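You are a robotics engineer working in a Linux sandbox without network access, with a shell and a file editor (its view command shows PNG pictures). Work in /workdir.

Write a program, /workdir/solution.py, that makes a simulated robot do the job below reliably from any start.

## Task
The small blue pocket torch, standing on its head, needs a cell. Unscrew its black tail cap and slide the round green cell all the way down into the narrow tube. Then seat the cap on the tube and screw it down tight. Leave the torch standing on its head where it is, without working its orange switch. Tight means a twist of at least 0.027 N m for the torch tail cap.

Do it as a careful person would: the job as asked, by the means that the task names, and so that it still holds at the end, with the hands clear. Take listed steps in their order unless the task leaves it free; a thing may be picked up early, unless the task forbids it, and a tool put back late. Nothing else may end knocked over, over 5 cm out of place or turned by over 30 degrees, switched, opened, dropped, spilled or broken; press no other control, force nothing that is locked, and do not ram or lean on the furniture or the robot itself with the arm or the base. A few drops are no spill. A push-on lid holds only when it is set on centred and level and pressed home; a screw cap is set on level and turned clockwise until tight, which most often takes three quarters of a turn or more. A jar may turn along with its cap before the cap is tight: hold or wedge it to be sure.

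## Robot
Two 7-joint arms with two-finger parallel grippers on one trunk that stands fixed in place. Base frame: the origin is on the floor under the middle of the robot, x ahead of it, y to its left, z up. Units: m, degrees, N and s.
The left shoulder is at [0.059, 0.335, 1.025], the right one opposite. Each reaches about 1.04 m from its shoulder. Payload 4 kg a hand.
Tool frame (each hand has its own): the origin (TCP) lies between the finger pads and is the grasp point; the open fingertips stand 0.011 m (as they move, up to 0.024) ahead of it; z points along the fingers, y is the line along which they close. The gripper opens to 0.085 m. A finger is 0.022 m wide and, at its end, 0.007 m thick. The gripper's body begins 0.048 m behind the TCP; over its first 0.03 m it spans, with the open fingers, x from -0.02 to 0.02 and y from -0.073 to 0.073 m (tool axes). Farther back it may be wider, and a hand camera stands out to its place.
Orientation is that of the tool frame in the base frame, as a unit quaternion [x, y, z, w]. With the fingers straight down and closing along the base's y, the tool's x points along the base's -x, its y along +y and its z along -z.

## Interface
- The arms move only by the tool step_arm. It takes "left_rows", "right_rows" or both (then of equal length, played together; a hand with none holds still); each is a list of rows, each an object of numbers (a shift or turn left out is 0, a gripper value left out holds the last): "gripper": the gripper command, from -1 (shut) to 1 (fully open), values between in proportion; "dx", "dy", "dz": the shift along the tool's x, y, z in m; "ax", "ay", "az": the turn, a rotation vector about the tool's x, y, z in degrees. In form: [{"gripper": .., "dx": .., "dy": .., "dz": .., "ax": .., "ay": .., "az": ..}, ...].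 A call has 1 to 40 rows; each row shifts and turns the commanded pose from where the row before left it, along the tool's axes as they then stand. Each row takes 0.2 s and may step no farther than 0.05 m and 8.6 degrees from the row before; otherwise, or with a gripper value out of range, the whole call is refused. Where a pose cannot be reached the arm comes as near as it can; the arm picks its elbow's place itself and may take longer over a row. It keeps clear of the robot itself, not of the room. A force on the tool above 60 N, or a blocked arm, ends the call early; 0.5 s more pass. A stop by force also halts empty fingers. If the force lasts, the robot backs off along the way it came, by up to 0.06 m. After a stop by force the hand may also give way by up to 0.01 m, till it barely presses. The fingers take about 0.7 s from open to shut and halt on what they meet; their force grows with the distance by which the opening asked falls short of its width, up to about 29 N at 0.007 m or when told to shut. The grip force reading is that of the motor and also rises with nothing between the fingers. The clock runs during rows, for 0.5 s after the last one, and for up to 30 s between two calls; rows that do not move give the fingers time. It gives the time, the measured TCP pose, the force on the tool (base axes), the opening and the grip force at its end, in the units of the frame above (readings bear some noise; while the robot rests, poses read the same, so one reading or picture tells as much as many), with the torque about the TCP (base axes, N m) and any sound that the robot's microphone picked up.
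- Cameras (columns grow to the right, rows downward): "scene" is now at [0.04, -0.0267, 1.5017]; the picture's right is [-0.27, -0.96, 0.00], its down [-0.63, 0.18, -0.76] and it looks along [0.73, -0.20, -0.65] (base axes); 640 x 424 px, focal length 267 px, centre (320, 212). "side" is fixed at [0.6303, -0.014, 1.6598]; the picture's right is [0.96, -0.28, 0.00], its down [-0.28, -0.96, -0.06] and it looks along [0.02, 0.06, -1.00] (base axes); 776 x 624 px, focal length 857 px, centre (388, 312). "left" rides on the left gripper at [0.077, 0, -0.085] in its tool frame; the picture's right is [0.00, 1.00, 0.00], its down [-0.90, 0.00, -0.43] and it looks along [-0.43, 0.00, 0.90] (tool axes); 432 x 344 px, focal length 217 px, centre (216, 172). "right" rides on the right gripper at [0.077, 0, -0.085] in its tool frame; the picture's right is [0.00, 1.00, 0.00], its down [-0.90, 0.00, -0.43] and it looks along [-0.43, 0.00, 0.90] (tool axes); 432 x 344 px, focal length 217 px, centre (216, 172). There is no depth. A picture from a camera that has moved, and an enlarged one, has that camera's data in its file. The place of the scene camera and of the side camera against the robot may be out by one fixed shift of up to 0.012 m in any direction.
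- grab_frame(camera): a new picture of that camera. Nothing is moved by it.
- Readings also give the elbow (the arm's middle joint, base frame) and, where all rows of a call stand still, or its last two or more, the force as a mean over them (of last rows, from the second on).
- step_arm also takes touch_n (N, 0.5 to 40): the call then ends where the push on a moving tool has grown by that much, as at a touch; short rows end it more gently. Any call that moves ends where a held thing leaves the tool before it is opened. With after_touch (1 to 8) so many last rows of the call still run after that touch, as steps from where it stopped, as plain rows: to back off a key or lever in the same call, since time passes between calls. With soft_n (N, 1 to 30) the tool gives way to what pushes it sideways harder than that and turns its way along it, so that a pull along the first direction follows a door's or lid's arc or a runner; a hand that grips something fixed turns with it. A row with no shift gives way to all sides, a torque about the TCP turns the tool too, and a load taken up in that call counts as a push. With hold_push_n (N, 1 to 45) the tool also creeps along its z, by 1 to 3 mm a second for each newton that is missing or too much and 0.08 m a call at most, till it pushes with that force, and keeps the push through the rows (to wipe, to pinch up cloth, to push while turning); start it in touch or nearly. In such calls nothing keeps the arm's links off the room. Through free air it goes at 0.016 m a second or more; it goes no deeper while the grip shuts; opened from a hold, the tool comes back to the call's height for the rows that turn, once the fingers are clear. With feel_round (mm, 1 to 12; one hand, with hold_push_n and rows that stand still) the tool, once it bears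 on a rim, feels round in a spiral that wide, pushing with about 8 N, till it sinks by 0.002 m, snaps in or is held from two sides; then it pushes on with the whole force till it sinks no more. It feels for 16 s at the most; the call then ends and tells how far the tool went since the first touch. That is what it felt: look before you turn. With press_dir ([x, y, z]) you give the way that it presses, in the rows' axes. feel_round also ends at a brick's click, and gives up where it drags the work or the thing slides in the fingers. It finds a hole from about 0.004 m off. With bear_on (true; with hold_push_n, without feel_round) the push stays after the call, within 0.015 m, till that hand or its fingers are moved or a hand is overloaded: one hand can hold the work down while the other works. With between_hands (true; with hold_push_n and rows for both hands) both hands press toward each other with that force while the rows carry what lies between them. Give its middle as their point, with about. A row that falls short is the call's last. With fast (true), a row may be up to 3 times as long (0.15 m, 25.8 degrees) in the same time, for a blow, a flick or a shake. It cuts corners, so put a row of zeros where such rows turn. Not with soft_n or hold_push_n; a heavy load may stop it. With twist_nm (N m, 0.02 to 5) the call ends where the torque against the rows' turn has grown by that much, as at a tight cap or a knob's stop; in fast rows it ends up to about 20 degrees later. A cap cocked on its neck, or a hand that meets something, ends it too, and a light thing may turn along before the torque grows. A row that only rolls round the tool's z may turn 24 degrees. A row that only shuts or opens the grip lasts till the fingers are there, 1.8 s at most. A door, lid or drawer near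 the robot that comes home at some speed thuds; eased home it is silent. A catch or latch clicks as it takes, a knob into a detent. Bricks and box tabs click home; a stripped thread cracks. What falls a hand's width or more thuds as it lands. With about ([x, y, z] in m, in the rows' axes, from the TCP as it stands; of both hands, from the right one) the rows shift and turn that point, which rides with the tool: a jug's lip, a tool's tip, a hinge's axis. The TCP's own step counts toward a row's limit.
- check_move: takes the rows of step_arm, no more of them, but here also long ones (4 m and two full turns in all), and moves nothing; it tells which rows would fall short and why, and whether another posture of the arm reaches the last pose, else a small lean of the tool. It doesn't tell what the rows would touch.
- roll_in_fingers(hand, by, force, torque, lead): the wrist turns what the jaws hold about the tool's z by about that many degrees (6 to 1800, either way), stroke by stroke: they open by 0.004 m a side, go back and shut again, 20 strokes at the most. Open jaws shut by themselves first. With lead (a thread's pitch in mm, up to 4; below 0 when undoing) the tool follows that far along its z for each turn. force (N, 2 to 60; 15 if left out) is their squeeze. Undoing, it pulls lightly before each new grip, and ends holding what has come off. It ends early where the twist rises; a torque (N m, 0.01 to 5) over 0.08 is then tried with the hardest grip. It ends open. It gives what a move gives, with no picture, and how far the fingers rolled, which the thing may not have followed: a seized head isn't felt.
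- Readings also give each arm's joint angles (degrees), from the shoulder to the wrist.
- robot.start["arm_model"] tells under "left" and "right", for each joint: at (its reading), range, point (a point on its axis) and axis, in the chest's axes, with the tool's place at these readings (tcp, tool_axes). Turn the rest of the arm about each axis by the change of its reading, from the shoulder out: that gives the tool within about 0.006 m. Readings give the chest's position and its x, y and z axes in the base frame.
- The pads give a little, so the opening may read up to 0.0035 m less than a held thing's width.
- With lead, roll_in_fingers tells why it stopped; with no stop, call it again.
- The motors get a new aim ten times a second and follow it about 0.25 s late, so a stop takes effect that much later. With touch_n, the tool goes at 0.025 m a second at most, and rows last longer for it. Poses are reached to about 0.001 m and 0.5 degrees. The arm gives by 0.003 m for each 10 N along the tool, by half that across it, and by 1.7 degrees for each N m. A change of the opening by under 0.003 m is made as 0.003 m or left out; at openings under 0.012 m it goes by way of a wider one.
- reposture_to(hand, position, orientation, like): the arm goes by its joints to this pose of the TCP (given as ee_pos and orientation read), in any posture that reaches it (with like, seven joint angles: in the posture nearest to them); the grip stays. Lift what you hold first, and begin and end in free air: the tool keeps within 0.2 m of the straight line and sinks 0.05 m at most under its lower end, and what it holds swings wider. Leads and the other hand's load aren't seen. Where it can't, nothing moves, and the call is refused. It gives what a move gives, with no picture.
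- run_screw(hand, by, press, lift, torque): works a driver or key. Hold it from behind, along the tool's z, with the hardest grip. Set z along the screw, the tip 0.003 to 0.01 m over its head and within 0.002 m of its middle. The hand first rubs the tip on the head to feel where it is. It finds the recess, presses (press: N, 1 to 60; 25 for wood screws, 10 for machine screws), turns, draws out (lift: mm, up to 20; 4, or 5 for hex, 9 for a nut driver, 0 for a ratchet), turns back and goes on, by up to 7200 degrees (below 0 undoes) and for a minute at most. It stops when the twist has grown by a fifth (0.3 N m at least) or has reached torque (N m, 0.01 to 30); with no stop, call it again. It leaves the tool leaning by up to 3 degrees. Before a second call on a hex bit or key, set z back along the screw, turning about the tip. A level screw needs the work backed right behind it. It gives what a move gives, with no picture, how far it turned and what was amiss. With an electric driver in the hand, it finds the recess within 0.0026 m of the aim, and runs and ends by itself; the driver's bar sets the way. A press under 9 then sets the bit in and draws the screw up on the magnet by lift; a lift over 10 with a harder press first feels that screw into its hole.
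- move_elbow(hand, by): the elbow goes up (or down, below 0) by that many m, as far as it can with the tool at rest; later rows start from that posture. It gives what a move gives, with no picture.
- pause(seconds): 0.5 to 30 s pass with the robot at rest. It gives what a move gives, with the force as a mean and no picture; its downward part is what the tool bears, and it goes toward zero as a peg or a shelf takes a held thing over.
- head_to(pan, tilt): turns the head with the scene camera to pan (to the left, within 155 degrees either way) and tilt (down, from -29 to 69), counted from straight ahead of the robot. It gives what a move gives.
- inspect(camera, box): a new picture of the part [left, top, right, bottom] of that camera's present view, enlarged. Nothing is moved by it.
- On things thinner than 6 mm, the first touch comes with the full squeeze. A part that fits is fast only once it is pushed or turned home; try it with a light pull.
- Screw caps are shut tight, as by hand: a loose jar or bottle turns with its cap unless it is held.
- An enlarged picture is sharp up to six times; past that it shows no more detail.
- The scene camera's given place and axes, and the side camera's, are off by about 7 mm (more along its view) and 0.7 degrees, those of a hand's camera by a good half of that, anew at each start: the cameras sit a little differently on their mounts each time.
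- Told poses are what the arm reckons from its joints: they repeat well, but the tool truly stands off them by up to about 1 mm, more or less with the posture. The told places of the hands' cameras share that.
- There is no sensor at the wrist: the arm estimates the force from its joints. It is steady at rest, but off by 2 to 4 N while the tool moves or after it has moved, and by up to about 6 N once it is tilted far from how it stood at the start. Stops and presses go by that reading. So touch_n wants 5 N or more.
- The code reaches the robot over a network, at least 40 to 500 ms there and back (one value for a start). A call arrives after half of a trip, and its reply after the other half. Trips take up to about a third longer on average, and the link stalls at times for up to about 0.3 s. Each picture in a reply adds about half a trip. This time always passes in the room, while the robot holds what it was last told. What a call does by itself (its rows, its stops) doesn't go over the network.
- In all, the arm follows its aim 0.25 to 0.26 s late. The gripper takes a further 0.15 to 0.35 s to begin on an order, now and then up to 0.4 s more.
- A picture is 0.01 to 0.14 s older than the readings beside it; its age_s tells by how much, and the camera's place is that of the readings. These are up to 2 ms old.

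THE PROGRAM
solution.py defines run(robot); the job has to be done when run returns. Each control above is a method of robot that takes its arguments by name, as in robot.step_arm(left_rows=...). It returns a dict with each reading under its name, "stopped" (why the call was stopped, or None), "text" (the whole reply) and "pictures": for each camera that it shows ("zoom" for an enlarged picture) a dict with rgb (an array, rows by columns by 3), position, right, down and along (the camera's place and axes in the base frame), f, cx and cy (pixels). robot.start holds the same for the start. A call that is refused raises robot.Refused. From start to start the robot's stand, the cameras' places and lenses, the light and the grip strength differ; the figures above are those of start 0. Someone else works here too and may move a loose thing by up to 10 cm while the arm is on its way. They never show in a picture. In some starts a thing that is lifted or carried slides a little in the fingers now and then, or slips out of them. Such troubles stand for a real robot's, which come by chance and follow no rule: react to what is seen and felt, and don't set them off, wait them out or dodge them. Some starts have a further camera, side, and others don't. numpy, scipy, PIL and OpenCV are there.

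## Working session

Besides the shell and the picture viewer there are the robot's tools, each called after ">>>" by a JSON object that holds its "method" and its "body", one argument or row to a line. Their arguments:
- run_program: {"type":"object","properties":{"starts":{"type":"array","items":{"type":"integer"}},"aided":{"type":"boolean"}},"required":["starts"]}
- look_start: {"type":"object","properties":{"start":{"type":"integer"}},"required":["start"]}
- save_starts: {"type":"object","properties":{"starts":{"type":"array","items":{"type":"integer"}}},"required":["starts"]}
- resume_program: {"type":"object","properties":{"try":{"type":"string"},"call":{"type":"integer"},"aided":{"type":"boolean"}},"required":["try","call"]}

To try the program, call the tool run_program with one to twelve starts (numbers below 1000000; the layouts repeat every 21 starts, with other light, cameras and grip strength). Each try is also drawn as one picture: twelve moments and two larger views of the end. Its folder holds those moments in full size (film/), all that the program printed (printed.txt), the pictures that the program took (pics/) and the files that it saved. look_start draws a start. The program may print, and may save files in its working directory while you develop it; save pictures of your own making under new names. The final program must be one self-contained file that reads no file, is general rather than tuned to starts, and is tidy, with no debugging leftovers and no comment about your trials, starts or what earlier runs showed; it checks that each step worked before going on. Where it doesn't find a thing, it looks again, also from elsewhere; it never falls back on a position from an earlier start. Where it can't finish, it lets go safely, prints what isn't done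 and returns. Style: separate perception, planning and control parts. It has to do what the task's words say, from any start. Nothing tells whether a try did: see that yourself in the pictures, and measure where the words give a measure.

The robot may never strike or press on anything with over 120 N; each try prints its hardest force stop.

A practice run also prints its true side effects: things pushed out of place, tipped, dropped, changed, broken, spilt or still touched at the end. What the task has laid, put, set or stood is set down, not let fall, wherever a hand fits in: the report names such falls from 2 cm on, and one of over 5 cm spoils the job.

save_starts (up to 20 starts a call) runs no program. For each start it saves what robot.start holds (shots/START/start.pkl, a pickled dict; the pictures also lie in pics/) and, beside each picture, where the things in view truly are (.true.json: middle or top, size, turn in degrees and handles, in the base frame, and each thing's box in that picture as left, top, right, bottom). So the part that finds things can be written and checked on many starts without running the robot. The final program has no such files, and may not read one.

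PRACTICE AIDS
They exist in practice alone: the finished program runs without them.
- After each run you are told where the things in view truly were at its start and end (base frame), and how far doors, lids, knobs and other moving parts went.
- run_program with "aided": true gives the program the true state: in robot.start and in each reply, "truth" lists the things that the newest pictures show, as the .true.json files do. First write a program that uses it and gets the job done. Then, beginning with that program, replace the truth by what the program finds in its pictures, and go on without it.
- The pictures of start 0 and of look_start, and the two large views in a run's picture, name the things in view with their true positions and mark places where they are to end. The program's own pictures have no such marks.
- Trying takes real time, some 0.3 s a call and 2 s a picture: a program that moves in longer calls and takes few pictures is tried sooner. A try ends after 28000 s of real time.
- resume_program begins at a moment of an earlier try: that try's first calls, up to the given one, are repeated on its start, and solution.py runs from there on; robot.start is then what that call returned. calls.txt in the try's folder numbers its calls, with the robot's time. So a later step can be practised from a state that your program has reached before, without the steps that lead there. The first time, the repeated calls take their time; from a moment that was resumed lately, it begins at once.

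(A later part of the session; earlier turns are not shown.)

>>> {"method": "run_program", "body": {
  "starts": [0,1,2,5],
  "aided": true
}}

```text
start 0: the program ran to its end; ended at 68 s after 38 calls; force stops 0; side effects: pocket torch/cap tipped; pocket torch is still touched; picture: runs/015_start0/film.png
truly, at the start (base frame, m): pocket torch middle [0.73, 0.1, 0.798], turned -90.0 degrees; rechargeable cell middle [0.71, -0.05, 0.767], turned 90.0 degrees; pocket torch tube top [0.73, 0.1, 0.79], turned -90.0 degrees; torch tail cap middle [0.73, 0.1, 0.844], turned -90.0 degrees; pocket torch switch middle [0.715, 0.1, 0.802], slid to -0.0 (shut 0.0, open 0.006)
truly, at the end (base frame, m): pocket torch middle [0.73, 0.1, 0.798], turned -90.0 degrees; rechargeable cell middle [0.71, -0.05, 0.767], turned 90.0 degrees; pocket torch tube top [0.73, 0.1, 0.79], turned -90.0 degrees; pocket torch switch middle [0.715, 0.1, 0.802], slid to -0.0 (shut 0.0, open 0.006); tail cap spring middle [0.686, 0.028, 0.773], slid to -0.0 (shut 0.0, open 0.002); torch tail cap middle [0.686, 0.028, 0.768], turned -25.0 degrees; treble knob middle [0.899, 0.152, 0.771], turned to 50.0 degrees (shut -135.0, open 135.0); bass knob middle [0.904, 0.133, 0.771], turned to -0.0 degrees (shut -135.0, open 135.0); volume knob middle [0.908, 0.114, 0.771], turned to 70.0 degrees (shut 0.0, open 270.0); amplifier middle [0.957, 0.145, 0.77], turned 102.0 degrees; phone middle [0.951, 0.036, 0.764], turned -78.0 degrees; amplifier power plug middle [1.013, 0.181, 0.77], turned 102.0 degrees; red clip jaw middle [0.98, -0.079, 0.767], turned to -0.0 degrees (shut 0.0, open 14.0); red clip middle [0.979, -0.079, 0.764], turned 164.0 degrees; black test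 lead middle [1.05, 0.054, 0.765]; red torch lead middle [1.0, -0.106, 0.775]
truly, parts that move: pocket torch switch slides from 0 (shut) to 6 (open) mm: -0 at the start, -0 to -0 on the way, -0 at the end; treble knob turns from -135 (shut) to 135 (open) degrees: 50 at the start, 50 to 50 on the way, 50 at the end; bass knob turns from -135 (shut) to 135 (open) degrees: -0 at the start, -0 to -0 on the way, -0 at the end; volume knob turns from 0 (shut) to 270 (open) degrees: 70 at the start, 70 to 70 on the way, 70 at the end; cell tester sliding contact slides from 0 (shut) to 12 (open) mm: 0 at the start, 0 to 0 on the way, 0 at the end; red clip jaw turns from 0 (shut) to 14 (open) degrees: -0 at the start, -0 to -0 on the way, -0 at the end; small black clip jaw turns from 0 (shut) to 14 (open) degrees: -0 at the start, -0 to -0 on the way, -0 at the end; tail cap spring slides from 0 (shut) to 2 (open) mm: -0 at the start, -0 to -0 on the way, -0 at the end
right hand would fall short: row 1 (row 1: joint 6, 7 at its end (1 is at the shoulder); short by 0.227 m and 119.0 degrees; another posture of the arm reaches the last pose) ['stopped', 'text', 'right hand would fall short', 'truth', 'pictures']
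every row is in reach ['stopped', 'text', 'every row is in reach', 'truth', 'pictures']
right hand would fall short: row 1 (row 1: joint 4 at its end (1 is at the shoulder); short by 0.111 m and 38.0 degrees; no clear posture reaches the last pose from here; it does with the tool turned by [26.0, -15.0, 0.0] degrees about the base axes) ['stopped', 'text', 'right hand would fall short', 'truth', 'pictures']
MOVE 0 56.0 0.0248 [-4.   0.2 20.1] 0 [0.729, 0.101, 0.857]
MOVE 1 57.9 0.0248 [-4.6 -0.2 19.4] 0 [0.7, 0.03, 0.857]
   STOP stopped in row 6 (right hand): the held thing left the tool; the commanded pose is now the measured one
MOVE 3 61.4 0.0 [-46.5 -12.7  81.8] 180 [0.686, 0.028, 0.768]
{'name': 'torch tail cap', 'centre': [0.686, 0.028, 0.768], 'size': [0.025, 0.025, 0.016], 'yaw': -25.0, 'tilt': 180, 'foot_top_z': [0.76, 0.776]}
a_zoom [184, 177, 244, 237] (344, 432, 3) 1244.1 227.5 -28.7 ['stopped', 'text', '5.73 times; it has an f, cx and cy of its own', 'truth', 'pictures']

start 1: the program ran to its end; ended at 83 s after 44 calls; force stops 0; side effects: pocket torch/cap tipped; pocket torch is still touched; picture: runs/015_start1/film.png
truly, at the start (base frame, m): pocket torch middle [0.68, 0.1, 0.798], turned -90.0 degrees; rechargeable cell middle [0.66, -0.05, 0.767], turned 90.0 degrees; pocket torch tube top [0.68, 0.1, 0.79], turned -90.0 degrees; torch tail cap middle [0.68, 0.1, 0.844], turned -90.0 degrees; pocket torch switch middle [0.665, 0.1, 0.802], slid to -0.0 (shut 0.0, open 0.006)
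truly, at the end (base frame, m): pocket torch middle [0.678, 0.099, 0.798], turned -93.0 degrees; rechargeable cell middle [0.66, -0.05, 0.767], turned 90.0 degrees; pocket torch tube top [0.678, 0.099, 0.79], turned -93.0 degrees; pocket torch switch middle [0.663, 0.1, 0.803], slid to -0.0 (shut 0.0, open 0.006); torch tail cap middle [0.649, 0.024, 0.773], turned -48.0 degrees; treble knob middle [0.849, 0.152, 0.771], turned to 50.0 degrees (shut -135.0, open 135.0); bass knob middle [0.854, 0.133, 0.771], turned to -0.0 degrees (shut -135.0, open 135.0); volume knob middle [0.858, 0.114, 0.771], turned to 70.0 degrees (shut 0.0, open 270.0); amplifier middle [0.907, 0.145, 0.77], turned 102.0 degrees; phone middle [0.901, 0.036, 0.764], turned -78.0 degrees; amplifier power plug middle [0.963, 0.181, 0.77], turned 102.0 degrees; red clip middle [0.929, -0.079, 0.764], turned 164.0 degrees; red clip jaw middle [0.93, -0.079, 0.767], turned to -0.0 degrees (shut 0.0, open 14.0); black test lead middle [1.0, 0.054, 0.765]; red torch lead middle [0.95, -0.106, 0.775]; small black clip jaw middle [0.985, -0.057, 0.767], turned to -0.0 degrees (shut 0.0, open 14.0)
truly, parts that move: pocket torch switch slides from 0 (shut) to 6 (open) mm: -0 at the start, -0 to -0 on the way, -0 at the end; treble knob turns from -135 (shut) to 135 (open) degrees: 50 at the start, 50 to 50 on the way, 50 at the end; bass knob turns from -135 (shut) to 135 (open) degrees: -0 at the start, -0 to -0 on the way, -0 at the end; volume knob turns from 0 (shut) to 270 (open) degrees: 70 at the start, 70 to 70 on the way, 70 at the end; cell tester sliding contact slides from 0 (shut) to 12 (open) mm: 0 at the start, 0 to 0 on the way, 0 at the end; red clip jaw turns from 0 (shut) to 14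 (open) degrees: -0 at the start, -0 to -0 on the way, -0 at the end; small black clip jaw turns from 0 (shut) to 14 (open) degrees: -0 at the start, -0 to -0 on the way, -0 at the end
right hand would fall short: row 1 (row 1: joint 6, 7 at its end (1 is at the shoulder); short by 0.209 m and 111.0 degrees; another posture of the arm reaches the last pose) ['stopped', 'text', 'right hand would fall short', 'truth', 'pictures']
every row is in reach ['stopped', 'text', 'every row is in reach', 'truth', 'pictures']
right hand would fall short: row 1 (row 1: joint 4 at its end (1 is at the shoulder); short by 0.064 m and 22.0 degrees; no clear posture reaches the last pose from here; it does with the tool turned by [26.0, -15.0, 0.0] degrees about the base axes) ['stopped', 'text', 'right hand would fall short', 'truth', 'pictures']
MOVE 0 59.2 0.0249 [-6.3 -0.2 19.6] 0 [0.68, 0.099, 0.857]
MOVE 1 61.1 0.0249 [-5.4 -0.1 19.6] 0 [0.65, 0.029, 0.856]
   STOP stopped in row 6 (right hand): the held thing left the tool; the commanded pose is now the measured one
MOVE 9 77.3 0.0 [-51.5  -0.4  89.3] 90 [0.649, 0.024, 0.773]
{'name': 'torch tail cap', 'centre': [0.649, 0.024, 0.773], 'size': [0.025, 0.025, 0.016], 'yaw': -48.0, 'tilt': 90, 'foot_top_z': [0.756, 0.789]}
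a_zoom [185, 175, 245, 235] (344, 432, 3) 1244.1 221.7 -17.2 ['stopped', 'text', '5.73 times; it has an f, cx and cy of its own', 'truth', 'pictures']

start 2: the program ran to its end; ended at 100 s after 55 calls; force stops 0; side effects: pocket torch is still touched; pocket torch/cap is still touched; picture: runs/015_start2/film.png
truly, at the start (base frame, m): pocket torch middle [0.73, 0.05, 0.798], turned -90.0 degrees; rechargeable cell middle [0.71, -0.1, 0.767], turned 90.0 degrees; pocket torch tube top [0.73, 0.05, 0.79], turned -90.0 degrees; torch tail cap middle [0.73, 0.05, 0.844], turned -90.0 degrees
truly, at the end (base frame, m): pocket torch middle [0.731, 0.05, 0.798], turned -90.0 degrees; rechargeable cell middle [0.71, -0.1, 0.767], turned 90.0 degrees; pocket torch tube top [0.731, 0.05, 0.79], turned -90.0 degrees; torch tail cap middle [0.7, -0.019, 0.905], turned -71.0 degrees; treble knob middle [0.899, 0.102, 0.771], turned to 50.0 degrees (shut -135.0, open 135.0); bass knob middle [0.904, 0.083, 0.771], turned to -0.0 degrees (shut -135.0, open 135.0); volume knob middle [0.908, 0.064, 0.771], turned to 70.0 degrees (shut 0.0, open 270.0); amplifier middle [0.957, 0.095, 0.77], turned 102.0 degrees; phone middle [0.951, -0.014, 0.764], turned -78.0 degrees; amplifier power plug middle [1.013, 0.131, 0.77], turned 102.0 degrees; black test lead middle [1.05, 0.004, 0.765]; torch reflector middle [0.961, -0.207, 0.777], turned -58.0 degrees; stylus middle [0.87, -0.351, 0.764], turned 75.0 degrees; cell tester middle [0.96, 0.405, 0.776], turned -90.0 degrees; white speaker wire middle [1.139, 0.137, 0.764]; red test lead middle [1.14, -0.026, 0.762]
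truly, parts that move: treble knob turns from -135 (shut) to 135 (open) degrees: 50 at the start, 50 to 50 on the way, 50 at the end; bass knob turns from -135 (shut) to 135 (open) degrees: -0 at the start, -0 to -0 on the way, -0 at the end; volume knob turns from 0 (shut) to 270 (open) degrees: 70 at the start, 70 to 70 on the way, 70 at the end; cell tester sliding contact slides from 0 (shut) to 12 (open) mm: 0 at the start, 0 to 0 on the way, 0 at the end; red clip jaw turns from 0 (shut) to 14 (open) degrees: -0 at the start, -0 to -0 on the way, -0 at the end
right hand would fall short: row 1 (row 1: joint 6, 7 at its end (1 is at the shoulder); short by 0.248 m and 112.0 degrees; another posture of the arm reaches the last pose) ['stopped', 'text', 'right hand would fall short', 'truth', 'pictures']
every row is in reach ['stopped', 'text', 'every row is in reach', 'truth', 'pictures']
right hand would fall short: row 1 (row 1: joint 4 at its end (1 is at the shoulder); short by 0.083 m and 25.0 degrees; no clear posture reaches the last pose from here; it does with the tool turned by [26.0, -15.0, 0.0] degrees about the base axes) ['stopped', 'text', 'right hand would fall short', 'truth', 'pictures']
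MOVE 0 54.4 0.0248 [-3.4  0.  19.9] 1 [0.73, 0.051, 0.858]
MOVE 1 56.5 0.0248 [-3.5  0.4 20. ] 0 [0.701, -0.019, 0.856]
MOVE 13 78.1 0.0248 [-4.4 -0.1 20.6] 3 [0.701, -0.019, 0.856]
MOVE 14 80.0 0.0248 [-3.6  0.1 19.6] 3 [0.701, -0.019, 0.773]
MOVE 15 81.7 0.0248 [-3.6 -0.5 20.4] 3 [0.7, -0.019, 0.856]
MOVE 16 83.5 0.0248 [-3.9 -0.7 20.1] 3 [0.73, 0.051, 0.858]
MOVE 17 85.3 0.0248 [-4.  -0.5 20.2] 3 [0.7, -0.019, 0.856]
MOVE 18 87.1 0.0248 [-3.8 -0.7 19.9] 3 [0.7, -0.019, 0.773]
MOVE 19 88.9 0.0248 [-3.8 -0.4 20.3] 3 [0.7, -0.019, 0.856]
MOVE 20 90.7 0.0248 [-3.7 -0.2 20.2] 3 [0.731, 0.051, 0.858]
MOVE 21 92.4 0.0248 [-4.  -0.7 20. ] 3 [0.7, -0.019, 0.856]
MOVE 22 94.2 0.0248 [-4.3 -0.1 20.8] 3 [0.701, -0.019, 0.772]
MOVE 23 96.0 0.0248 [-4.4  0.1 20. ] 3 [0.701, -0.02, 0.856]
{'name': 'torch tail cap', 'centre': [0.701, -0.02, 0.855], 'size': [0.025, 0.025, 0.016], 'yaw': -71.0, 'tilt': 3, 'foot_top_z': [0.847, 0.864]}

start 5: the program ran to its end; ended at 105 s after 55 calls; force stops 0; side effects: pocket torch is still touched; pocket torch/cap is still touched; picture: runs/015_start5/film.png
truly, at the start (base frame, m): pocket torch middle [0.73, 0.05, 0.798], turned -90.0 degrees; rechargeable cell middle [0.71, -0.1, 0.767], turned 90.0 degrees; pocket torch tube top [0.73, 0.05, 0.79], turned -90.0 degrees; torch tail cap middle [0.73, 0.05, 0.844], turned -90.0 degrees; pocket torch switch middle [0.715, 0.05, 0.802], slid to -0.0 (shut 0.0, open 0.006)
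truly, at the end (base frame, m): pocket torch middle [0.73, 0.05, 0.798], turned -90.0 degrees; rechargeable cell middle [0.71, -0.1, 0.767], turned 90.0 degrees; pocket torch tube top [0.73, 0.05, 0.79], turned -90.0 degrees; torch tail cap middle [0.7, -0.02, 0.904], turned -71.0 degrees; pocket torch switch middle [0.715, 0.05, 0.802], slid to -0.0 (shut 0.0, open 0.006); treble knob middle [0.899, 0.102, 0.771], turned to 50.0 degrees (shut -135.0, open 135.0); bass knob middle [0.904, 0.083, 0.771], turned to -0.0 degrees (shut -135.0, open 135.0); volume knob middle [0.908, 0.064, 0.771], turned to 70.0 degrees (shut 0.0, open 270.0); amplifier middle [0.957, 0.095, 0.77], turned 103.0 degrees; phone middle [0.951, -0.013, 0.764], turned -78.0 degrees; amplifier power plug middle [1.013, 0.131, 0.77], turned 103.0 degrees; red clip jaw middle [0.98, -0.128, 0.767], turned to -0.0 degrees (shut 0.0, open 14.0); red clip middle [0.979, -0.129, 0.764], turned 164.0 degrees; black test lead middle [1.05, 0.004, 0.765]; torch reflector middle [0.961, -0.207, 0.777], turned -58.0 degrees; lower torch shell middle [1.025, -0.162, 0.769], turned -141.0 degrees
truly, parts that move: pocket torch switch slides from 0 (shut) to 6 (open) mm: -0 at the start, -0 to -0 on the way, -0 at the end; treble knob turns from -135 (shut) to 135 (open) degrees: 50 at the start, 50 to 50 on the way, 50 at the end; bass knob turns from -135 (shut) to 135 (open) degrees: -0 at the start, -0 to -0 on the way, -0 at the end; volume knob turns from 0 (shut) to 270 (open) degrees: 70 at the start, 70 to 70 on the way, 70 at the end; cell tester sliding contact slides from 0 (shut) to 12 (open) mm: 0 at the start, 0 to 0 on the way, 0 at the end; red clip jaw turns from 0 (shut) to 14 (open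) degrees: -0 at the start, -0 to -0 on the way, -0 at the end
right hand would fall short: row 1 (row 1: joint 6, 7 at its end (1 is at the shoulder); short by 0.251 m and 112.0 degrees; another posture of the arm reaches the last pose) ['stopped', 'text', 'right hand would fall short', 'truth', 'pictures']
every row is in reach ['stopped', 'text', 'every row is in reach', 'truth', 'pictures']
right hand would fall short: row 1 (row 1: joint 4 at its end (1 is at the shoulder); short by 0.085 m and 25.0 degrees; no clear posture reaches the last pose from here; it does with the tool turned by [26.0, -15.0, 0.0] degrees about the base axes) ['stopped', 'text', 'right hand would fall short', 'truth', 'pictures']
MOVE 0 57.5 0.025 [-5.2 -0.4 19.8] 0 [0.729, 0.05, 0.857]
MOVE 1 59.7 0.025 [-4.4  0.1 19.5] 0 [0.701, -0.02, 0.857]
MOVE 3 63.3 0.025 [-5.7 -0.2 20.9] 3 [0.7, -0.02, 0.855]
MOVE 4 65.2 0.025 [-5.6 -0.1 20.8] 3 [0.73, 0.051, 0.857]
MOVE 5 67.2 0.025 [-5.1 -0.3 20.7] 3 [0.7, -0.02, 0.855]
MOVE 6 69.0 0.025 [-5.7 -0.9 20.3] 3 [0.7, -0.02, 0.772]
MOVE 7 71.0 0.025 [-5.2 -0.3 20.5] 3 [0.7, -0.02, 0.855]
MOVE 8 72.8 0.025 [-5.4 -0.6 20.8] 3 [0.73, 0.05, 0.856]
MOVE 9 74.8 0.025 [-5.3 -0.5 20.8] 3 [0.7, -0.02, 0.855]
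MOVE 10 76.6 0.025 [-5.6 -0.7 21.2] 3 [0.7, -0.02, 0.771]
MOVE 11 78.6 0.025 [-5.2 -0.6 20.5] 3 [0.7, -0.02, 0.855]
MOVE 12 80.4 0.025 [-5.4 -0.4 20.7] 3 [0.73, 0.05, 0.857]
MOVE 13 82.3 0.025 [-5.9 -0.7 20.9] 3 [0.699, -0.02, 0.854]
MOVE 14 84.1 0.025 [-6.1 -0.7 21. ] 3 [0.7, -0.02, 0.771]
MOVE 15 85.9 0.025 [-4.9  0.3 20.7] 3 [0.701, -0.02, 0.855]
MOVE 16 87.7 0.025 [-5.6  0.2 21. ] 3 [0.731, 0.05, 0.856]
MOVE 17 89.6 0.025 [-5.8 -0.9 21. ] 3 [0.699, -0.02, 0.855]
MOVE 18 91.4 0.025 [-5.8 -0.7 20.6] 3 [0.7, -0.02, 0.772]
MOVE 19 93.2 0.025 [-5.5 -0.3 21.1] 3 [0.7, -0.02, 0.855]
MOVE 20 95.0 0.025 [-5.  -0.3 20.7] 3 [0.73, 0.05, 0.856]
MOVE 21 97.0 0.025 [-5.7 -0.6 21.1] 3 [0.7, -0.02, 0.854]
MOVE 22 98.9 0.025 [-5.9 -0.3 20.8] 3 [0.7, -0.02, 0.771]
MOVE 23 100.8 0.025 [-5.5 -0.7 20.4] 3 [0.7, -0.02, 0.855]
{'name': 'torch tail cap', 'centre': [0.7, -0.02, 0.855], 'size': [0.025, 0.025, 0.016], 'yaw': -71.0, 'tilt': 3, 'foot_top_z': [0.846, 0.864]}
```

```bash
cd /workdir; ls; ls dev; cat dev/base.py dev/base2.py dev/kin.py
```

```text
dev
pics
runs
shots
solution.py
start0
tools_montage.py
viz
base.py
base2.py
e1.py
e2.py
e3.py
e4.py
e5.py
e6.py
e7.py
e8.py
kin.py
mont.py
show.sh
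import numpy as np, pickle, time, cv2
from scipy.spatial.transform import Rotation as Rot
np.set_printoptions(precision=4,suppress=True,linewidth=200)
def aim(az,tilt,up=True):
    a,t=np.radians(az),np.radians(tilt)
    z=np.array([np.sin(t)*np.cos(a),np.sin(t)*np.sin(a),-np.cos(t)])
    x=np.array([np.cos(t)*np.cos(a),np.cos(t)*np.sin(a),np.sin(t)])*(1 if up else -1)
    return np.c_[x,np.cross(z,x),z]
def mkrow(P0,R0,P1,R1):
    d=R0.T@(P1-P0); a=np.degrees(Rot.from_matrix(R0.T@R1).as_rotvec())
    return dict(zip(('dx','dy','dz','ax','ay','az'),map(float,[*d,*a])))
def line(P0,R0,P1,R1,step=0.03,turn=7):
    rv=Rot.from_matrix(R0.T@R1).as_rotvec()
    n=int(max(1,np.ceil(np.linalg.norm(P1-P0)/step),np.ceil(np.degrees(np.linalg.norm(rv))/turn)))
    return [(P0+(P1-P0)*k/n,R0@Rot.from_rotvec(rv*k/n).as_matrix()) for k in range(1,n+1)]
class Dev:
    def __init__(s,robot):
        s.r=robot; s.last=robot.start; s.n=0
    def pose(s,h):
        return np.array(s.last[h+'_ee_pos']),Rot.from_quat(s.last[h+'_orientation']).as_matrix()
    def show(s,tag,hs=('left','right')):
        L=s.last
        print(f"[{tag}] t={L['time']} stop={L['stopped']} pics={list(L.get('pictures',{}))}")
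        for h in hs: print('   ',h,L[h+'_ee_pos'],'F',L[h+'_ft_force'],'T',L[h+'_wrist_torque'],'w',L[h+'_width'],L[h+'_gripper_force'],'q',L[h+'_joint angles'])
    def play(s,h,poses,grip=None,**kw):
        P,R=s.pose(h); rows=[]
        for P1,R1 in poses:
            rows.append(mkrow(P,R,P1,R1)); P,R=P1,R1
            if grip is not None: rows[-1]['gripper']=grip
        for i in range(0,len(rows),40):
            s.last=s.r.step_arm(**{h+'_rows':rows[i:i+40]},**kw)
            if s.last['stopped']: break
        p,r=s.pose(h)
        print('   err mm',(p-P)*1000,'deg',np.degrees(Rot.from_matrix(r@R.T).as_rotvec()))
        return s.last
    def go(s,h,P1,R1=None,step=0.03,turn=7,**kw):
        P,R=s.pose(h)
        return s.play(h,line(P,R,np.array(P1,float),R if R1 is None else R1,step,turn),**kw)
    def grip(s,h,g):
        s.last=s.r.step_arm(**{h+'_rows':[{'gripper':g}]}); return s.last
    def pause(s,t=1):
        s.last=s.r.pause(seconds=t); return s.last
    def keep(s,name,pic,reply):
        pickle.dump(dict(pic=pic,reply={k:v for k,v in reply.items() if k!='pictures'},last={k:v for k,v in s.last.items() if k!='pictures'}),open(f'{name}.pkl','wb'))
        cv2.imwrite(f'{name}.png',pic['rgb'][...,::-1])
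    def grab(s,cam,name):
        r=s.r.grab_frame(camera=cam); p=r['pictures'][cam]; s.keep(name,p,r); return p
    def zoom(s,cam,pic,X,half,name):
        u,v=proj(pic,X); H,W=pic['rgb'].shape[:2]
        box=[int(max(0,u-half)),int(max(0,v-half)),int(min(W,u+half)),int(min(H,v+half))]
        r=s.r.inspect(camera=cam,box=box); p=r['pictures']['zoom']; s.keep(name,p,r)
        print(name,box,p['rgb'].shape,p['f'],p['cx'],p['cy'],list(r))
        return p
def proj(p,X):
    v=np.asarray(X)-p['position']; z=v@p['along']
    return p['cx']+p['f']*(v@p['right'])/z,p['cy']+p['f']*(v@p['down'])/z
def truth(d,name):
    for t in (d['truth']['things'] if isinstance(d['truth'],dict) else d['truth']):
        if t['name']==name: return t
Z=np.array([0,0,1.])
def tr(D,names=('pocket torch','torch tail cap')):
    out=[]
    for n in names:
        t=truth(D.last,n)
        out.append(f"{n}: {t['centre']} yaw {t.get('yaw')} tilt {t.get('tilt')}" if t else n+': -')
    print('    TRUE',' | '.join(out))
def opening(w): return float(np.clip(w/0.085*2-1,-1,1))
def cap_pose(axis_xy,zlow,az,tilt,inset=0.004):
    R=aim(az,tilt); corner=R@np.array([-0.011,0,0.0235]); fw=np.array([np.cos(np.radians(az)),np.sin(np.radians(az)),0])
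    return np.array([axis_xy[0],axis_xy[1],zlow])-inset*fw-corner,R
def turn(D,h,A,deg,lead=0,per=6,extra={},**kw):
    P,R=D.pose(h); n=int(np.ceil(abs(deg)/per)); a=R.T@Z*deg/n; d=R.T@Z*lead*deg/360/n
    rows=[dict(dx=d[0],dy=d[1],dz=d[2],ax=a[0],ay=a[1],az=a[2],**extra) for _ in range(n)]
    rows=[{k:float(v) for k,v in r.items()} for r in rows]
    D.last=D.r.step_arm(**{h+'_rows':rows},about=[float(v) for v in R.T@(np.array(A)-P)],**kw)
    P1,R1=D.pose(h); print('   turned',np.degrees(Rot.from_matrix(R1@R.T).as_rotvec()),'axis pt moved mm',1000*(P1+R1@R.T@(np.array(A)-P)-A))
class Hand:
    def __init__(s,D,h): s.D=D; s.h=h; s.sync()
    def sync(s): s.P,s.R=s.D.pose(s.h)
    def send(s,rows,**kw):
        s.D.last=s.D.r.step_arm(**{s.h+'_rows':rows},**kw); return s.D.last['stopped']
    def go(s,P1,R1=None,step=0.03,turn=7,grip=None,still=0,**kw):
        poses=line(s.P,s.R,np.array(P1,float),s.R if R1 is None else R1,step,turn); rows=[]
        for P,R in poses:
            rows.append(mkrow(s.P,s.R,P,R)); s.P,s.R=P,R
            if grip is not None: rows[-1]['gripper']=grip
        rows+=[{'dx':0.0}]*still
        for i in range(0,len(rows),40):
            st=s.send(rows[i:i+40],**kw)
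            if st: print('   STOP',st); s.sync(); break
        return st
    def err(s,tag=''):
        p,r=s.D.pose(s.h); print('   err',tag,s.h,(p-s.P)*1000,np.degrees(Rot.from_matrix(r@s.R.T).as_rotvec()))
    def grip(s,g): s.send([{'gripper':g}])
    def turn(s,A,deg,lead=0,per=7,**kw):
        n=int(np.ceil(abs(deg)/per)); a=s.R.T@Z*deg/n; d=s.R.T@Z*lead*deg/360/n
        rows=[dict(zip(('dx','dy','dz','ax','ay','az'),map(float,[*d,*a])))]*n
        R0=s.R
        st=s.send(rows,about=[float(v) for v in s.R.T@(np.array(A)-s.P)],**kw)
        Q=Rot.from_rotvec(Z*np.radians(deg)).as_matrix()
        s.P=A+Q@(s.P-A)+Z*lead*deg/360; s.R=Q@s.R
        if st: print('   STOP',st); s.sync()
        return st,np.degrees(Rot.from_matrix(s.D.pose(s.h)[1]@R0.T).as_rotvec())[2]
def brief(D,tag):
    L=D.last; c=truth(L,'torch tail cap'); t=truth(L,'pocket torch'); e=truth(L,'rechargeable cell')
    print(f"[{tag}] t={L['time']} R {L['right_ee_pos']} F {L['right_ft_force']} Tz {L['right_wrist_torque'][2]} w {L['right_width']} | L F {L['left_ft_force']} Tz {L['left_wrist_torque'][2]} | cap {c and (c['centre'],c['yaw'],c['tilt'])} torch {t and (t['centre'],t['yaw'])} cell {e and (e['centre'],e['tilt'])}", [l for l in L['text'].split('\n') if not l.startswith(('left','right','time','chest','head'))])
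import numpy as np, pickle
from scipy.spatial.transform import Rotation as Rot
from scipy.optimize import least_squares
S=pickle.load(open('/workdir/shots/0/start.pkl','rb'))
CH=np.array(S['chest position'])
def fk(hand,q,links=False):
    m=S['arm_model'][hand]; R=np.eye(3); t=np.zeros(3); pts=[]
    for p,a,q0,qi in zip(m['point'],m['axis'],m['at'],q):
        p=np.array(p); a=np.array(a)/np.linalg.norm(a)
        pts.append(R@p+t+CH)
        Ri=Rot.from_rotvec(a*np.radians(qi-q0)).as_matrix()
        t=R@(p-Ri@p)+t; R=R@Ri
    P=R@np.array(m['tcp'])+t+CH; M=R@np.array(m['tool_axes']).T
    return (P,M,pts) if links else (P,M)
def ik(hand,P,M,q0=None):
    m=S['arm_model'][hand]; q0=np.array(m['at'] if q0 is None else q0,float); rg=np.array(m['range'])
    def res(q):
        p,r=fk(hand,q); return np.r_[(p-P)*1000,np.degrees(Rot.from_matrix(r@M.T).as_rotvec())*5,(q-q0)*0.002]
    s=least_squares(res,np.clip(q0,rg[:,0]+.1,rg[:,1]-.1),bounds=(rg[:,0],rg[:,1]))
    return s.x,np.linalg.norm(s.fun[:3]),np.linalg.norm(s.fun[3:6])/5
def aim(az,tilt,up=True):
    a,t=np.radians(az),np.radians(tilt)
    z=np.array([np.sin(t)*np.cos(a),np.sin(t)*np.sin(a),-np.cos(t)])
    x=np.array([np.cos(t)*np.cos(a),np.cos(t)*np.sin(a),np.sin(t)])*(1 if up else -1)
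    return np.c_[x,np.cross(z,x),z]
if __name__=='__main__':
    np.set_printoptions(precision=1,suppress=True)
    for T in [(0.73,0.1),(0.68,0.1),(0.73,0.05)]:
        for h in ('left','right'):
            q,e,a=ik(h,np.array([*T,0.86]),aim(60 if h=='right' else -60,0)); print(T,h,'vertical',q,round(e,1),round(a,1))
        for az in (-90,-70,-50):
            q,e,a=ik('left',np.array([*T,0.82]),aim(az,80)); print('  hold',az,q,round(e,1),round(a,1))
        for az in (0,30,60,90):
          for up in (True,False):
            q,e,a=ik('right',np.array([*T,0.86]),aim(az,30,up)); print('  cap',az,up,q,round(e,1),round(a,1))
```

```bash
cd /workdir; cat dev/e4.py; cat dev/e7.py; cat dev/e8.py; cat dev/mont.py; cat dev/show.sh
```

```text
def run(robot):
    D=Dev(robot); Lh=Hand(D,'left'); Rh=Hand(D,'right')
    T=np.array(truth(robot.start,'pocket torch')['centre']); C=np.array(truth(robot.start,'rechargeable cell')['centre'])
    R=aim(-70,80); G=np.array([T[0],T[1],0.8195])-0.010*R[:,2]
    Lh.go(G-0.10*R[:,2]+[0,0,0.12],R); Lh.go(G-0.06*R[:,2],R,still=3); Lh.err()
    Lh.go(G,R,step=0.015,grip=opening(0.05),still=3); Lh.err()
    Lh.grip(-1); Lh.err()
    P,R=cap_pose(T,0.838,10,30); A=np.array([T[0],T[1],0.844])
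    Rh.go(P+[0,0,0.08],R,grip=opening(0.04)); Rh.go(P+[0,0,0.02],R,still=3); Rh.err(); Rh.go(P,R,step=0.01,still=2); Rh.err()
    D.grab('left','a_left')
    for k in range(6):
        if k: Rh.grip(opening(0.034)); Rh.turn(A,-65,per=8); Rh.err()
        Rh.grip(-1); Rh.turn(A,65,lead=0.002); brief(D,f'undo{k}')
    Rh.go(Rh.P+[0,0,0.003],still=2); brief(D,'pull')
    Rh.go(Rh.P+[0,0,0.02],step=0.007); brief(D,'lifted')
    Q=np.array([T[0]-0.06,T[1]-0.07,0.76]); P,R=cap_pose(Q,0.762,40,30)
    Rh.go(P+[0,0,0.10],R); Rh.go(P+[0,0,0.006],R,still=2); Rh.err(); brief(D,'low')
    Rh.go(P-[0,0,0.006],step=0.002,touch_n=5); brief(D,'touch'); Rh.grip(opening(0.045)); brief(D,'open'); Rh.err()
    Rh.go(Rh.P+[0,0,0.06],still=3); Rh.err(); Rh.sync()
    p=D.grab('right','b_right'); D.zoom('right',p,Q,40,'b_rightzoom')
    R=aim(90,55); corner=R@np.array([-0.011,0,0.0235]); P=np.array([C[0],C[1]-0.025+0.006,0.7615])-corner
    Rh.go(P+[0,0,0.10],R,grip=opening(0.036)); Rh.go(P+[0,0,0.02],R,still=2)
    p=D.grab('right','c_right')
    Rh.go(P,step=0.005,still=2); Rh.err(); brief(D,'at cell'); Rh.grip(-1); brief(D,'cell gripped')
    tip=R.T@(C+[0,0.025,0]-P); axis=R.T@np.array([0,1,0]); print('tip',tip)
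    Rh.go(P+[0,0,0.05],step=0.01); brief(D,'cell up')
    p=D.grab('right','d_right'); D.zoom('right',p,Rh.P+Rh.R@(tip-0.02*axis),60,'d_rightzoom')
    R2=aim(20,35,False); print(R2@axis); M=np.array([T[0],T[1],0.836])
    Rh.go(Rh.P+[0,0,0.04]); Rh.go(M+[0,-0.07,0.02]-R2@tip,R2); Rh.go(M+[0,0,0.02]-R2@tip); Rh.go(M+[0,0,0.005]-R2@tip,step=0.008,still=2); Rh.err(); brief(D,'over')
    p=D.grab('right','e_right'); D.zoom('right',p,M+[0,0,0.012],50,'e_rightzoom')
    p=D.grab('left','e_left'); D.zoom('left',p,M+[0,0,0.012],60,'e_leftzoom')
    Rh.go(M-[0,0,0.045]-R2@tip,step=0.003,touch_n=6); brief(D,'in'); print('depth',M-(Rh.P+Rh.R@tip))
    p=D.grab('left','f_left'); D.zoom('left',p,M+[0,0,0.012],60,'f_leftzoom')
    Rh.grip(opening(0.03)); brief(D,'released'); Rh.go(Rh.P+[0,0,0.04],still=2); Rh.sync(); brief(D,'up')
    p=D.grab('left','g_left'); D.zoom('left',p,M,40,'g_leftzoom')
    Qc=np.array(truth(D.last,'torch tail cap')['centre']) if truth(D.last,'torch tail cap') else Q
    P,R=cap_pose(Qc,0.762,40,30)
    Rh.go(P+[0,0,0.14],R,grip=opening(0.04)); Rh.go(P+[0,0,0.02]); Rh.go(P,step=0.007,still=2); Rh.grip(-1); brief(D,'cap gripped')
    Rh.go(P+[0,0,0.10],step=0.02); P,R=cap_pose(T,0.838,75,30); Rh.go(P+[0,0,0.024],R); Rh.go(P+[0,0,0.008],step=0.008,still=2); brief(D,'cap over'); Rh.err()
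    p=D.grab('left','h_left'); D.zoom('left',p,M+[0,0,0.012],50,'h_leftzoom')
    D.pause(0.5)
def b2(D,tag):
    L=D.last; c=truth(L,'torch tail cap'); t=truth(L,'pocket torch')
    print(f"[{tag}] z {L['right_ee_pos'][2]} F {L['right_ft_force']} Tz {L['right_wrist_torque'][2]} | L {L['left_ft_force']} Tz {L['left_wrist_torque'][2]} | cap {c and (c['centre'][2],c['yaw'])} torch {t and t['yaw']}", [l[:60] for l in L['text'].split('\n') if not l.startswith(('left','right','time','chest','head','stopped'))])
def run(robot):
    D=Dev(robot); Rh=Hand(D,'right'); A=np.array([0.7298,0.0998,0.845])
    Rh.go(Rh.P+[-0.0008,0.0005,0],still=2)
    Rh.go(Rh.P-[0,0,0.012],step=0.001,touch_n=5); D.pause(0.6); b2(D,'rest'); Rh.sync()
    P0,R0=Rh.P.copy(),Rh.R.copy()
    for k in range(5):
        if k:
            Rh.grip(opening(0.034)); Rh.go(P0-[0,0,0.00035*k],R0,turn=8); Rh.grip(-1)
        st,got=Rh.turn(A,-62,per=5,twist_nm=0.2); b2(D,f'stroke{k} {got:.1f}')
    for k in range(2):
        Rh.grip(opening(0.034)); Rh.go(P0-[0,0,0.0017],R0,turn=8); Rh.grip(-1); b2(D,'regrip')
        for j in range(11):
            st,got=Rh.turn(A,-6,per=3); b2(D,f'{got:.1f}')
    D.pause(0.5)
def run(robot):
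    D=Dev(robot); Lh=Hand(D,'left'); Rh=Hand(D,'right')
    T=np.array(truth(robot.start,'pocket torch')['centre'])
    R=aim(-70,80); G=np.array([T[0],T[1],0.8195])-0.010*R[:,2]
    Lh.go(G-0.10*R[:,2]+[0,0,0.12],R); Lh.go(G-0.06*R[:,2],R,still=1)
    t=truth(D.last,'pocket torch')
    if np.linalg.norm(np.array(t['centre'])-T)>0.003: print('TORCH MOVED',t); return
    Lh.go(G,R,step=0.015,grip=opening(0.05),still=1); Lh.grip(-1)
    P,R=cap_pose(T,0.838,0,30); A=np.array([T[0],T[1],0.844])
    rows=[mkrow(Rh.P,Rh.R,P+[0,0,0.08],R)]; r=robot.check_move(right_rows=rows); print(r['text'],list(r))
    rows=[mkrow(Rh.P,Rh.R,P+[0,0,0.08],aim(60,30))]; r=robot.check_move(right_rows=rows); print(r['text'],list(r))
    rows=[mkrow(Rh.P,Rh.R,P+[0,0,0.08],aim(60,0))]; r=robot.check_move(right_rows=rows); print(r['text'],list(r))
    Rh.go(P+[-0.05,-0.05,0.10],aim(70,30))
    Rh.go(P+[0,0,0.08],R,grip=opening(0.04)); Rh.go(P+[0,0,0.02],R,still=1); Rh.go(P,R,step=0.01,still=1)
    for k in range(5):
        if k: Rh.grip(opening(0.034)); Rh.go(P+[0,0,0.0004*k],R,turn=8.4)
        Rh.grip(-1); Rh.turn(A,76,per=8.4)
    Q=np.array([T[0]-0.03,T[1]-0.07,0.76]); P1,R1=Rh.P+[0,0,0.012],Rh.R
    P,R=cap_pose(Q,0.762,76,30)
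    way=[(P1,R1),(P+[0,0,0.088],R),(P+[0,0,0.005],R),(P+[0,0,0.088],R)]
    for k in range(24):
        st=Rh.go(*way[k%4],step=0.015); e=truth(D.last,'torch tail cap'); p,r=D.pose('right')
        if k<2 or st or D.last['right_width']<0.01 or k==23 or e['tilt']>1: print('MOVE',k,D.last['time'],D.last['right_width'],np.round(r.T@(np.array(e['centre'])-p)*1000,1),e['tilt'],e['centre'])
        if st or D.last['right_width']<0.01: break
    D.pause(2); print(truth(D.last,'torch tail cap'))
    Rh.go(Rh.P+[0,0,0.05]); c=np.array(truth(D.last,'torch tail cap')['centre'])
    if c[2]>0.7 and D.last['right_width']<0.01:
        R=aim(60,35); Rh.go(c+[0,0,0.16]-0.03*R[:,2],R,grip=1)
        p=D.grab('right','a_right'); D.zoom('right',p,c,30,'a_zoom')
import sys,cv2,numpy as np
def mont(files,out,cols=3,h=430,w=None):
    ims=[]
    for f in files:
        im=cv2.imread(f) if isinstance(f,str) else f
        s=h/im.shape[0]; im=cv2.resize(im,None,fx=s,fy=s,interpolation=cv2.INTER_CUBIC if s>1 else cv2.INTER_AREA)
        if isinstance(f,str): cv2.putText(im,f.split('/')[-1][:-4],(5,16),0,0.5,(0,255,255),1)
        ims.append(im)
    W=max(i.shape[1] for i in ims); ims=[cv2.copyMakeBorder(i,0,h-i.shape[0],0,W-i.shape[1],0) for i in ims]
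    while len(ims)%cols: ims.append(np.zeros_like(ims[0]))
    cv2.imwrite(out,np.vstack([np.hstack(ims[i:i+cols]) for i in range(0,len(ims),cols)]))
if __name__=='__main__': mont(sys.argv[4:],sys.argv[1],int(sys.argv[2]),int(sys.argv[3]))
#!/bin/bash
for d in /workdir/runs/$1*; do echo "== $(basename $d)"; cut -c1-${2:-200} $d/printed.txt | tail -${3:-40}; done
```

View /workdir/runs/015_start0/a_zoom.png

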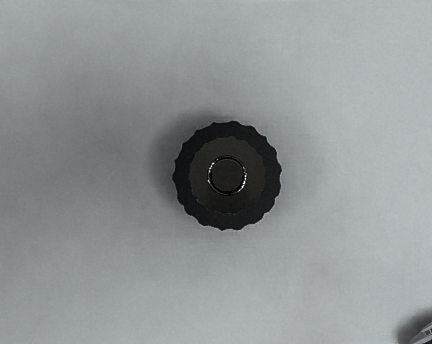

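View /workdir/runs/015_start1/a_zoom.png

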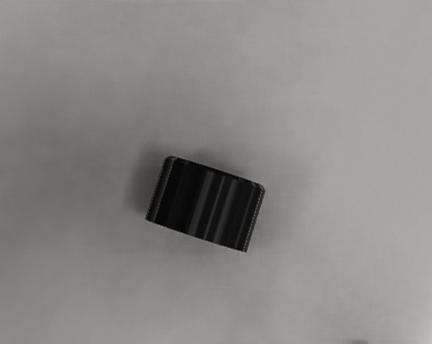

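```bash
cd /workdir; ls runs; ls runs/011_start3 runs/006_start0 runs/005* runs/004* runs/003*; ls shots/0 shots/0/pics
```

```text
003_start0
004_start0
005_start0
006_start0
007_start0
008_start0
009_start0
009_start1
009_start2
009_start3
009_start4
009_start5
010_start0
010_start1
010_start2
010_start5
011_start3
012_start3
013_start3
014_start0
014_start1
014_start2
014_start5
015_start0
015_start1
015_start2
015_start5
runs/003_start0:
a_left.pkl
a_left.png
a_leftzoom.pkl
a_leftzoom.png
a_leftzoom2.pkl
a_leftzoom2.png
a_right.pkl
a_right.png
a_rightzoom.pkl
a_rightzoom.png
a_scene.pkl
a_scene.png
a_scenezoom.pkl
a_scenezoom.png
b_right.pkl
b_right.png
b_rightzoom.pkl
b_rightzoom.png
b_scene.pkl
b_scene.png
b_scenezoom.pkl
b_scenezoom.png
b_side.pkl
b_side.png
calls.txt
film
film.png
pics
printed.txt
solution.py

runs/004_start0:
a_left.pkl
a_left.png
b_left.pkl
b_left.png
b_leftzoom.pkl
b_leftzoom.png
c_left.pkl
c_left.png
c_leftzoom.pkl
c_leftzoom.png
c_right.pkl
c_right.png
c_rightzoom.pkl
c_rightzoom.png
calls.txt
d_left.pkl
d_left.png
d_leftzoom.pkl
d_leftzoom.png
d_scene.pkl
d_scene.png
d_scenezoom.pkl
d_scenezoom.png
film
film.png
pics
printed.txt
solution.py

runs/005_start0:
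calls.txt
d_left.pkl
d_left.png
d_leftzoom.pkl
d_leftzoom.png
d_right.pkl
d_right.png
film
film.png
pics
printed.txt
solution.py

runs/006_start0:
a_left.pkl
a_left.png
b_right.pkl
b_right.png
b_rightzoom.pkl
b_rightzoom.png
c_right.pkl
c_right.png
calls.txt
d_right.pkl
d_right.png
d_rightzoom.pkl
d_rightzoom.png
e_left.pkl
e_left.png
e_leftzoom.pkl
e_leftzoom.png
e_right.pkl
e_right.png
e_rightzoom.pkl
e_rightzoom.png
f_left.pkl
f_left.png
f_leftzoom.pkl
f_leftzoom.png
film
film.png
g_left.pkl
g_left.png
g_leftzoom.pkl
g_leftzoom.png
h_left.pkl
h_left.png
h_leftzoom.pkl
h_leftzoom.png
pics
printed.txt
solution.py

runs/011_start3:
a_left.pkl
a_left.png
b_right.pkl
b_right.png
b_rightzoom.pkl
b_rightzoom.png
c_right.pkl
c_right.png
calls.txt
d_right.pkl
d_right.png
d_rightzoom.pkl
d_rightzoom.png
e_left.pkl
e_left.png
e_leftzoom.pkl
e_leftzoom.png
e_right.pkl
e_right.png
e_rightzoom.pkl
e_rightzoom.png
f_left.pkl
f_left.png
f_leftzoom.pkl
f_leftzoom.png
film
film.png
g_left.pkl
g_left.png
g_leftzoom.pkl
g_leftzoom.png
h_left.pkl
h_left.png
h_leftzoom.pkl
h_leftzoom.png
pics
printed.txt
solution.py
shots/0:
pics
start.pkl

shots/0/pics:
000_left.json
000_left.png
000_left.true.json
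000_right.json
000_right.png
000_right.true.json
000_scene.json
000_scene.png
000_scene.true.json
000_side.json
000_side.png
000_side.true.json
```

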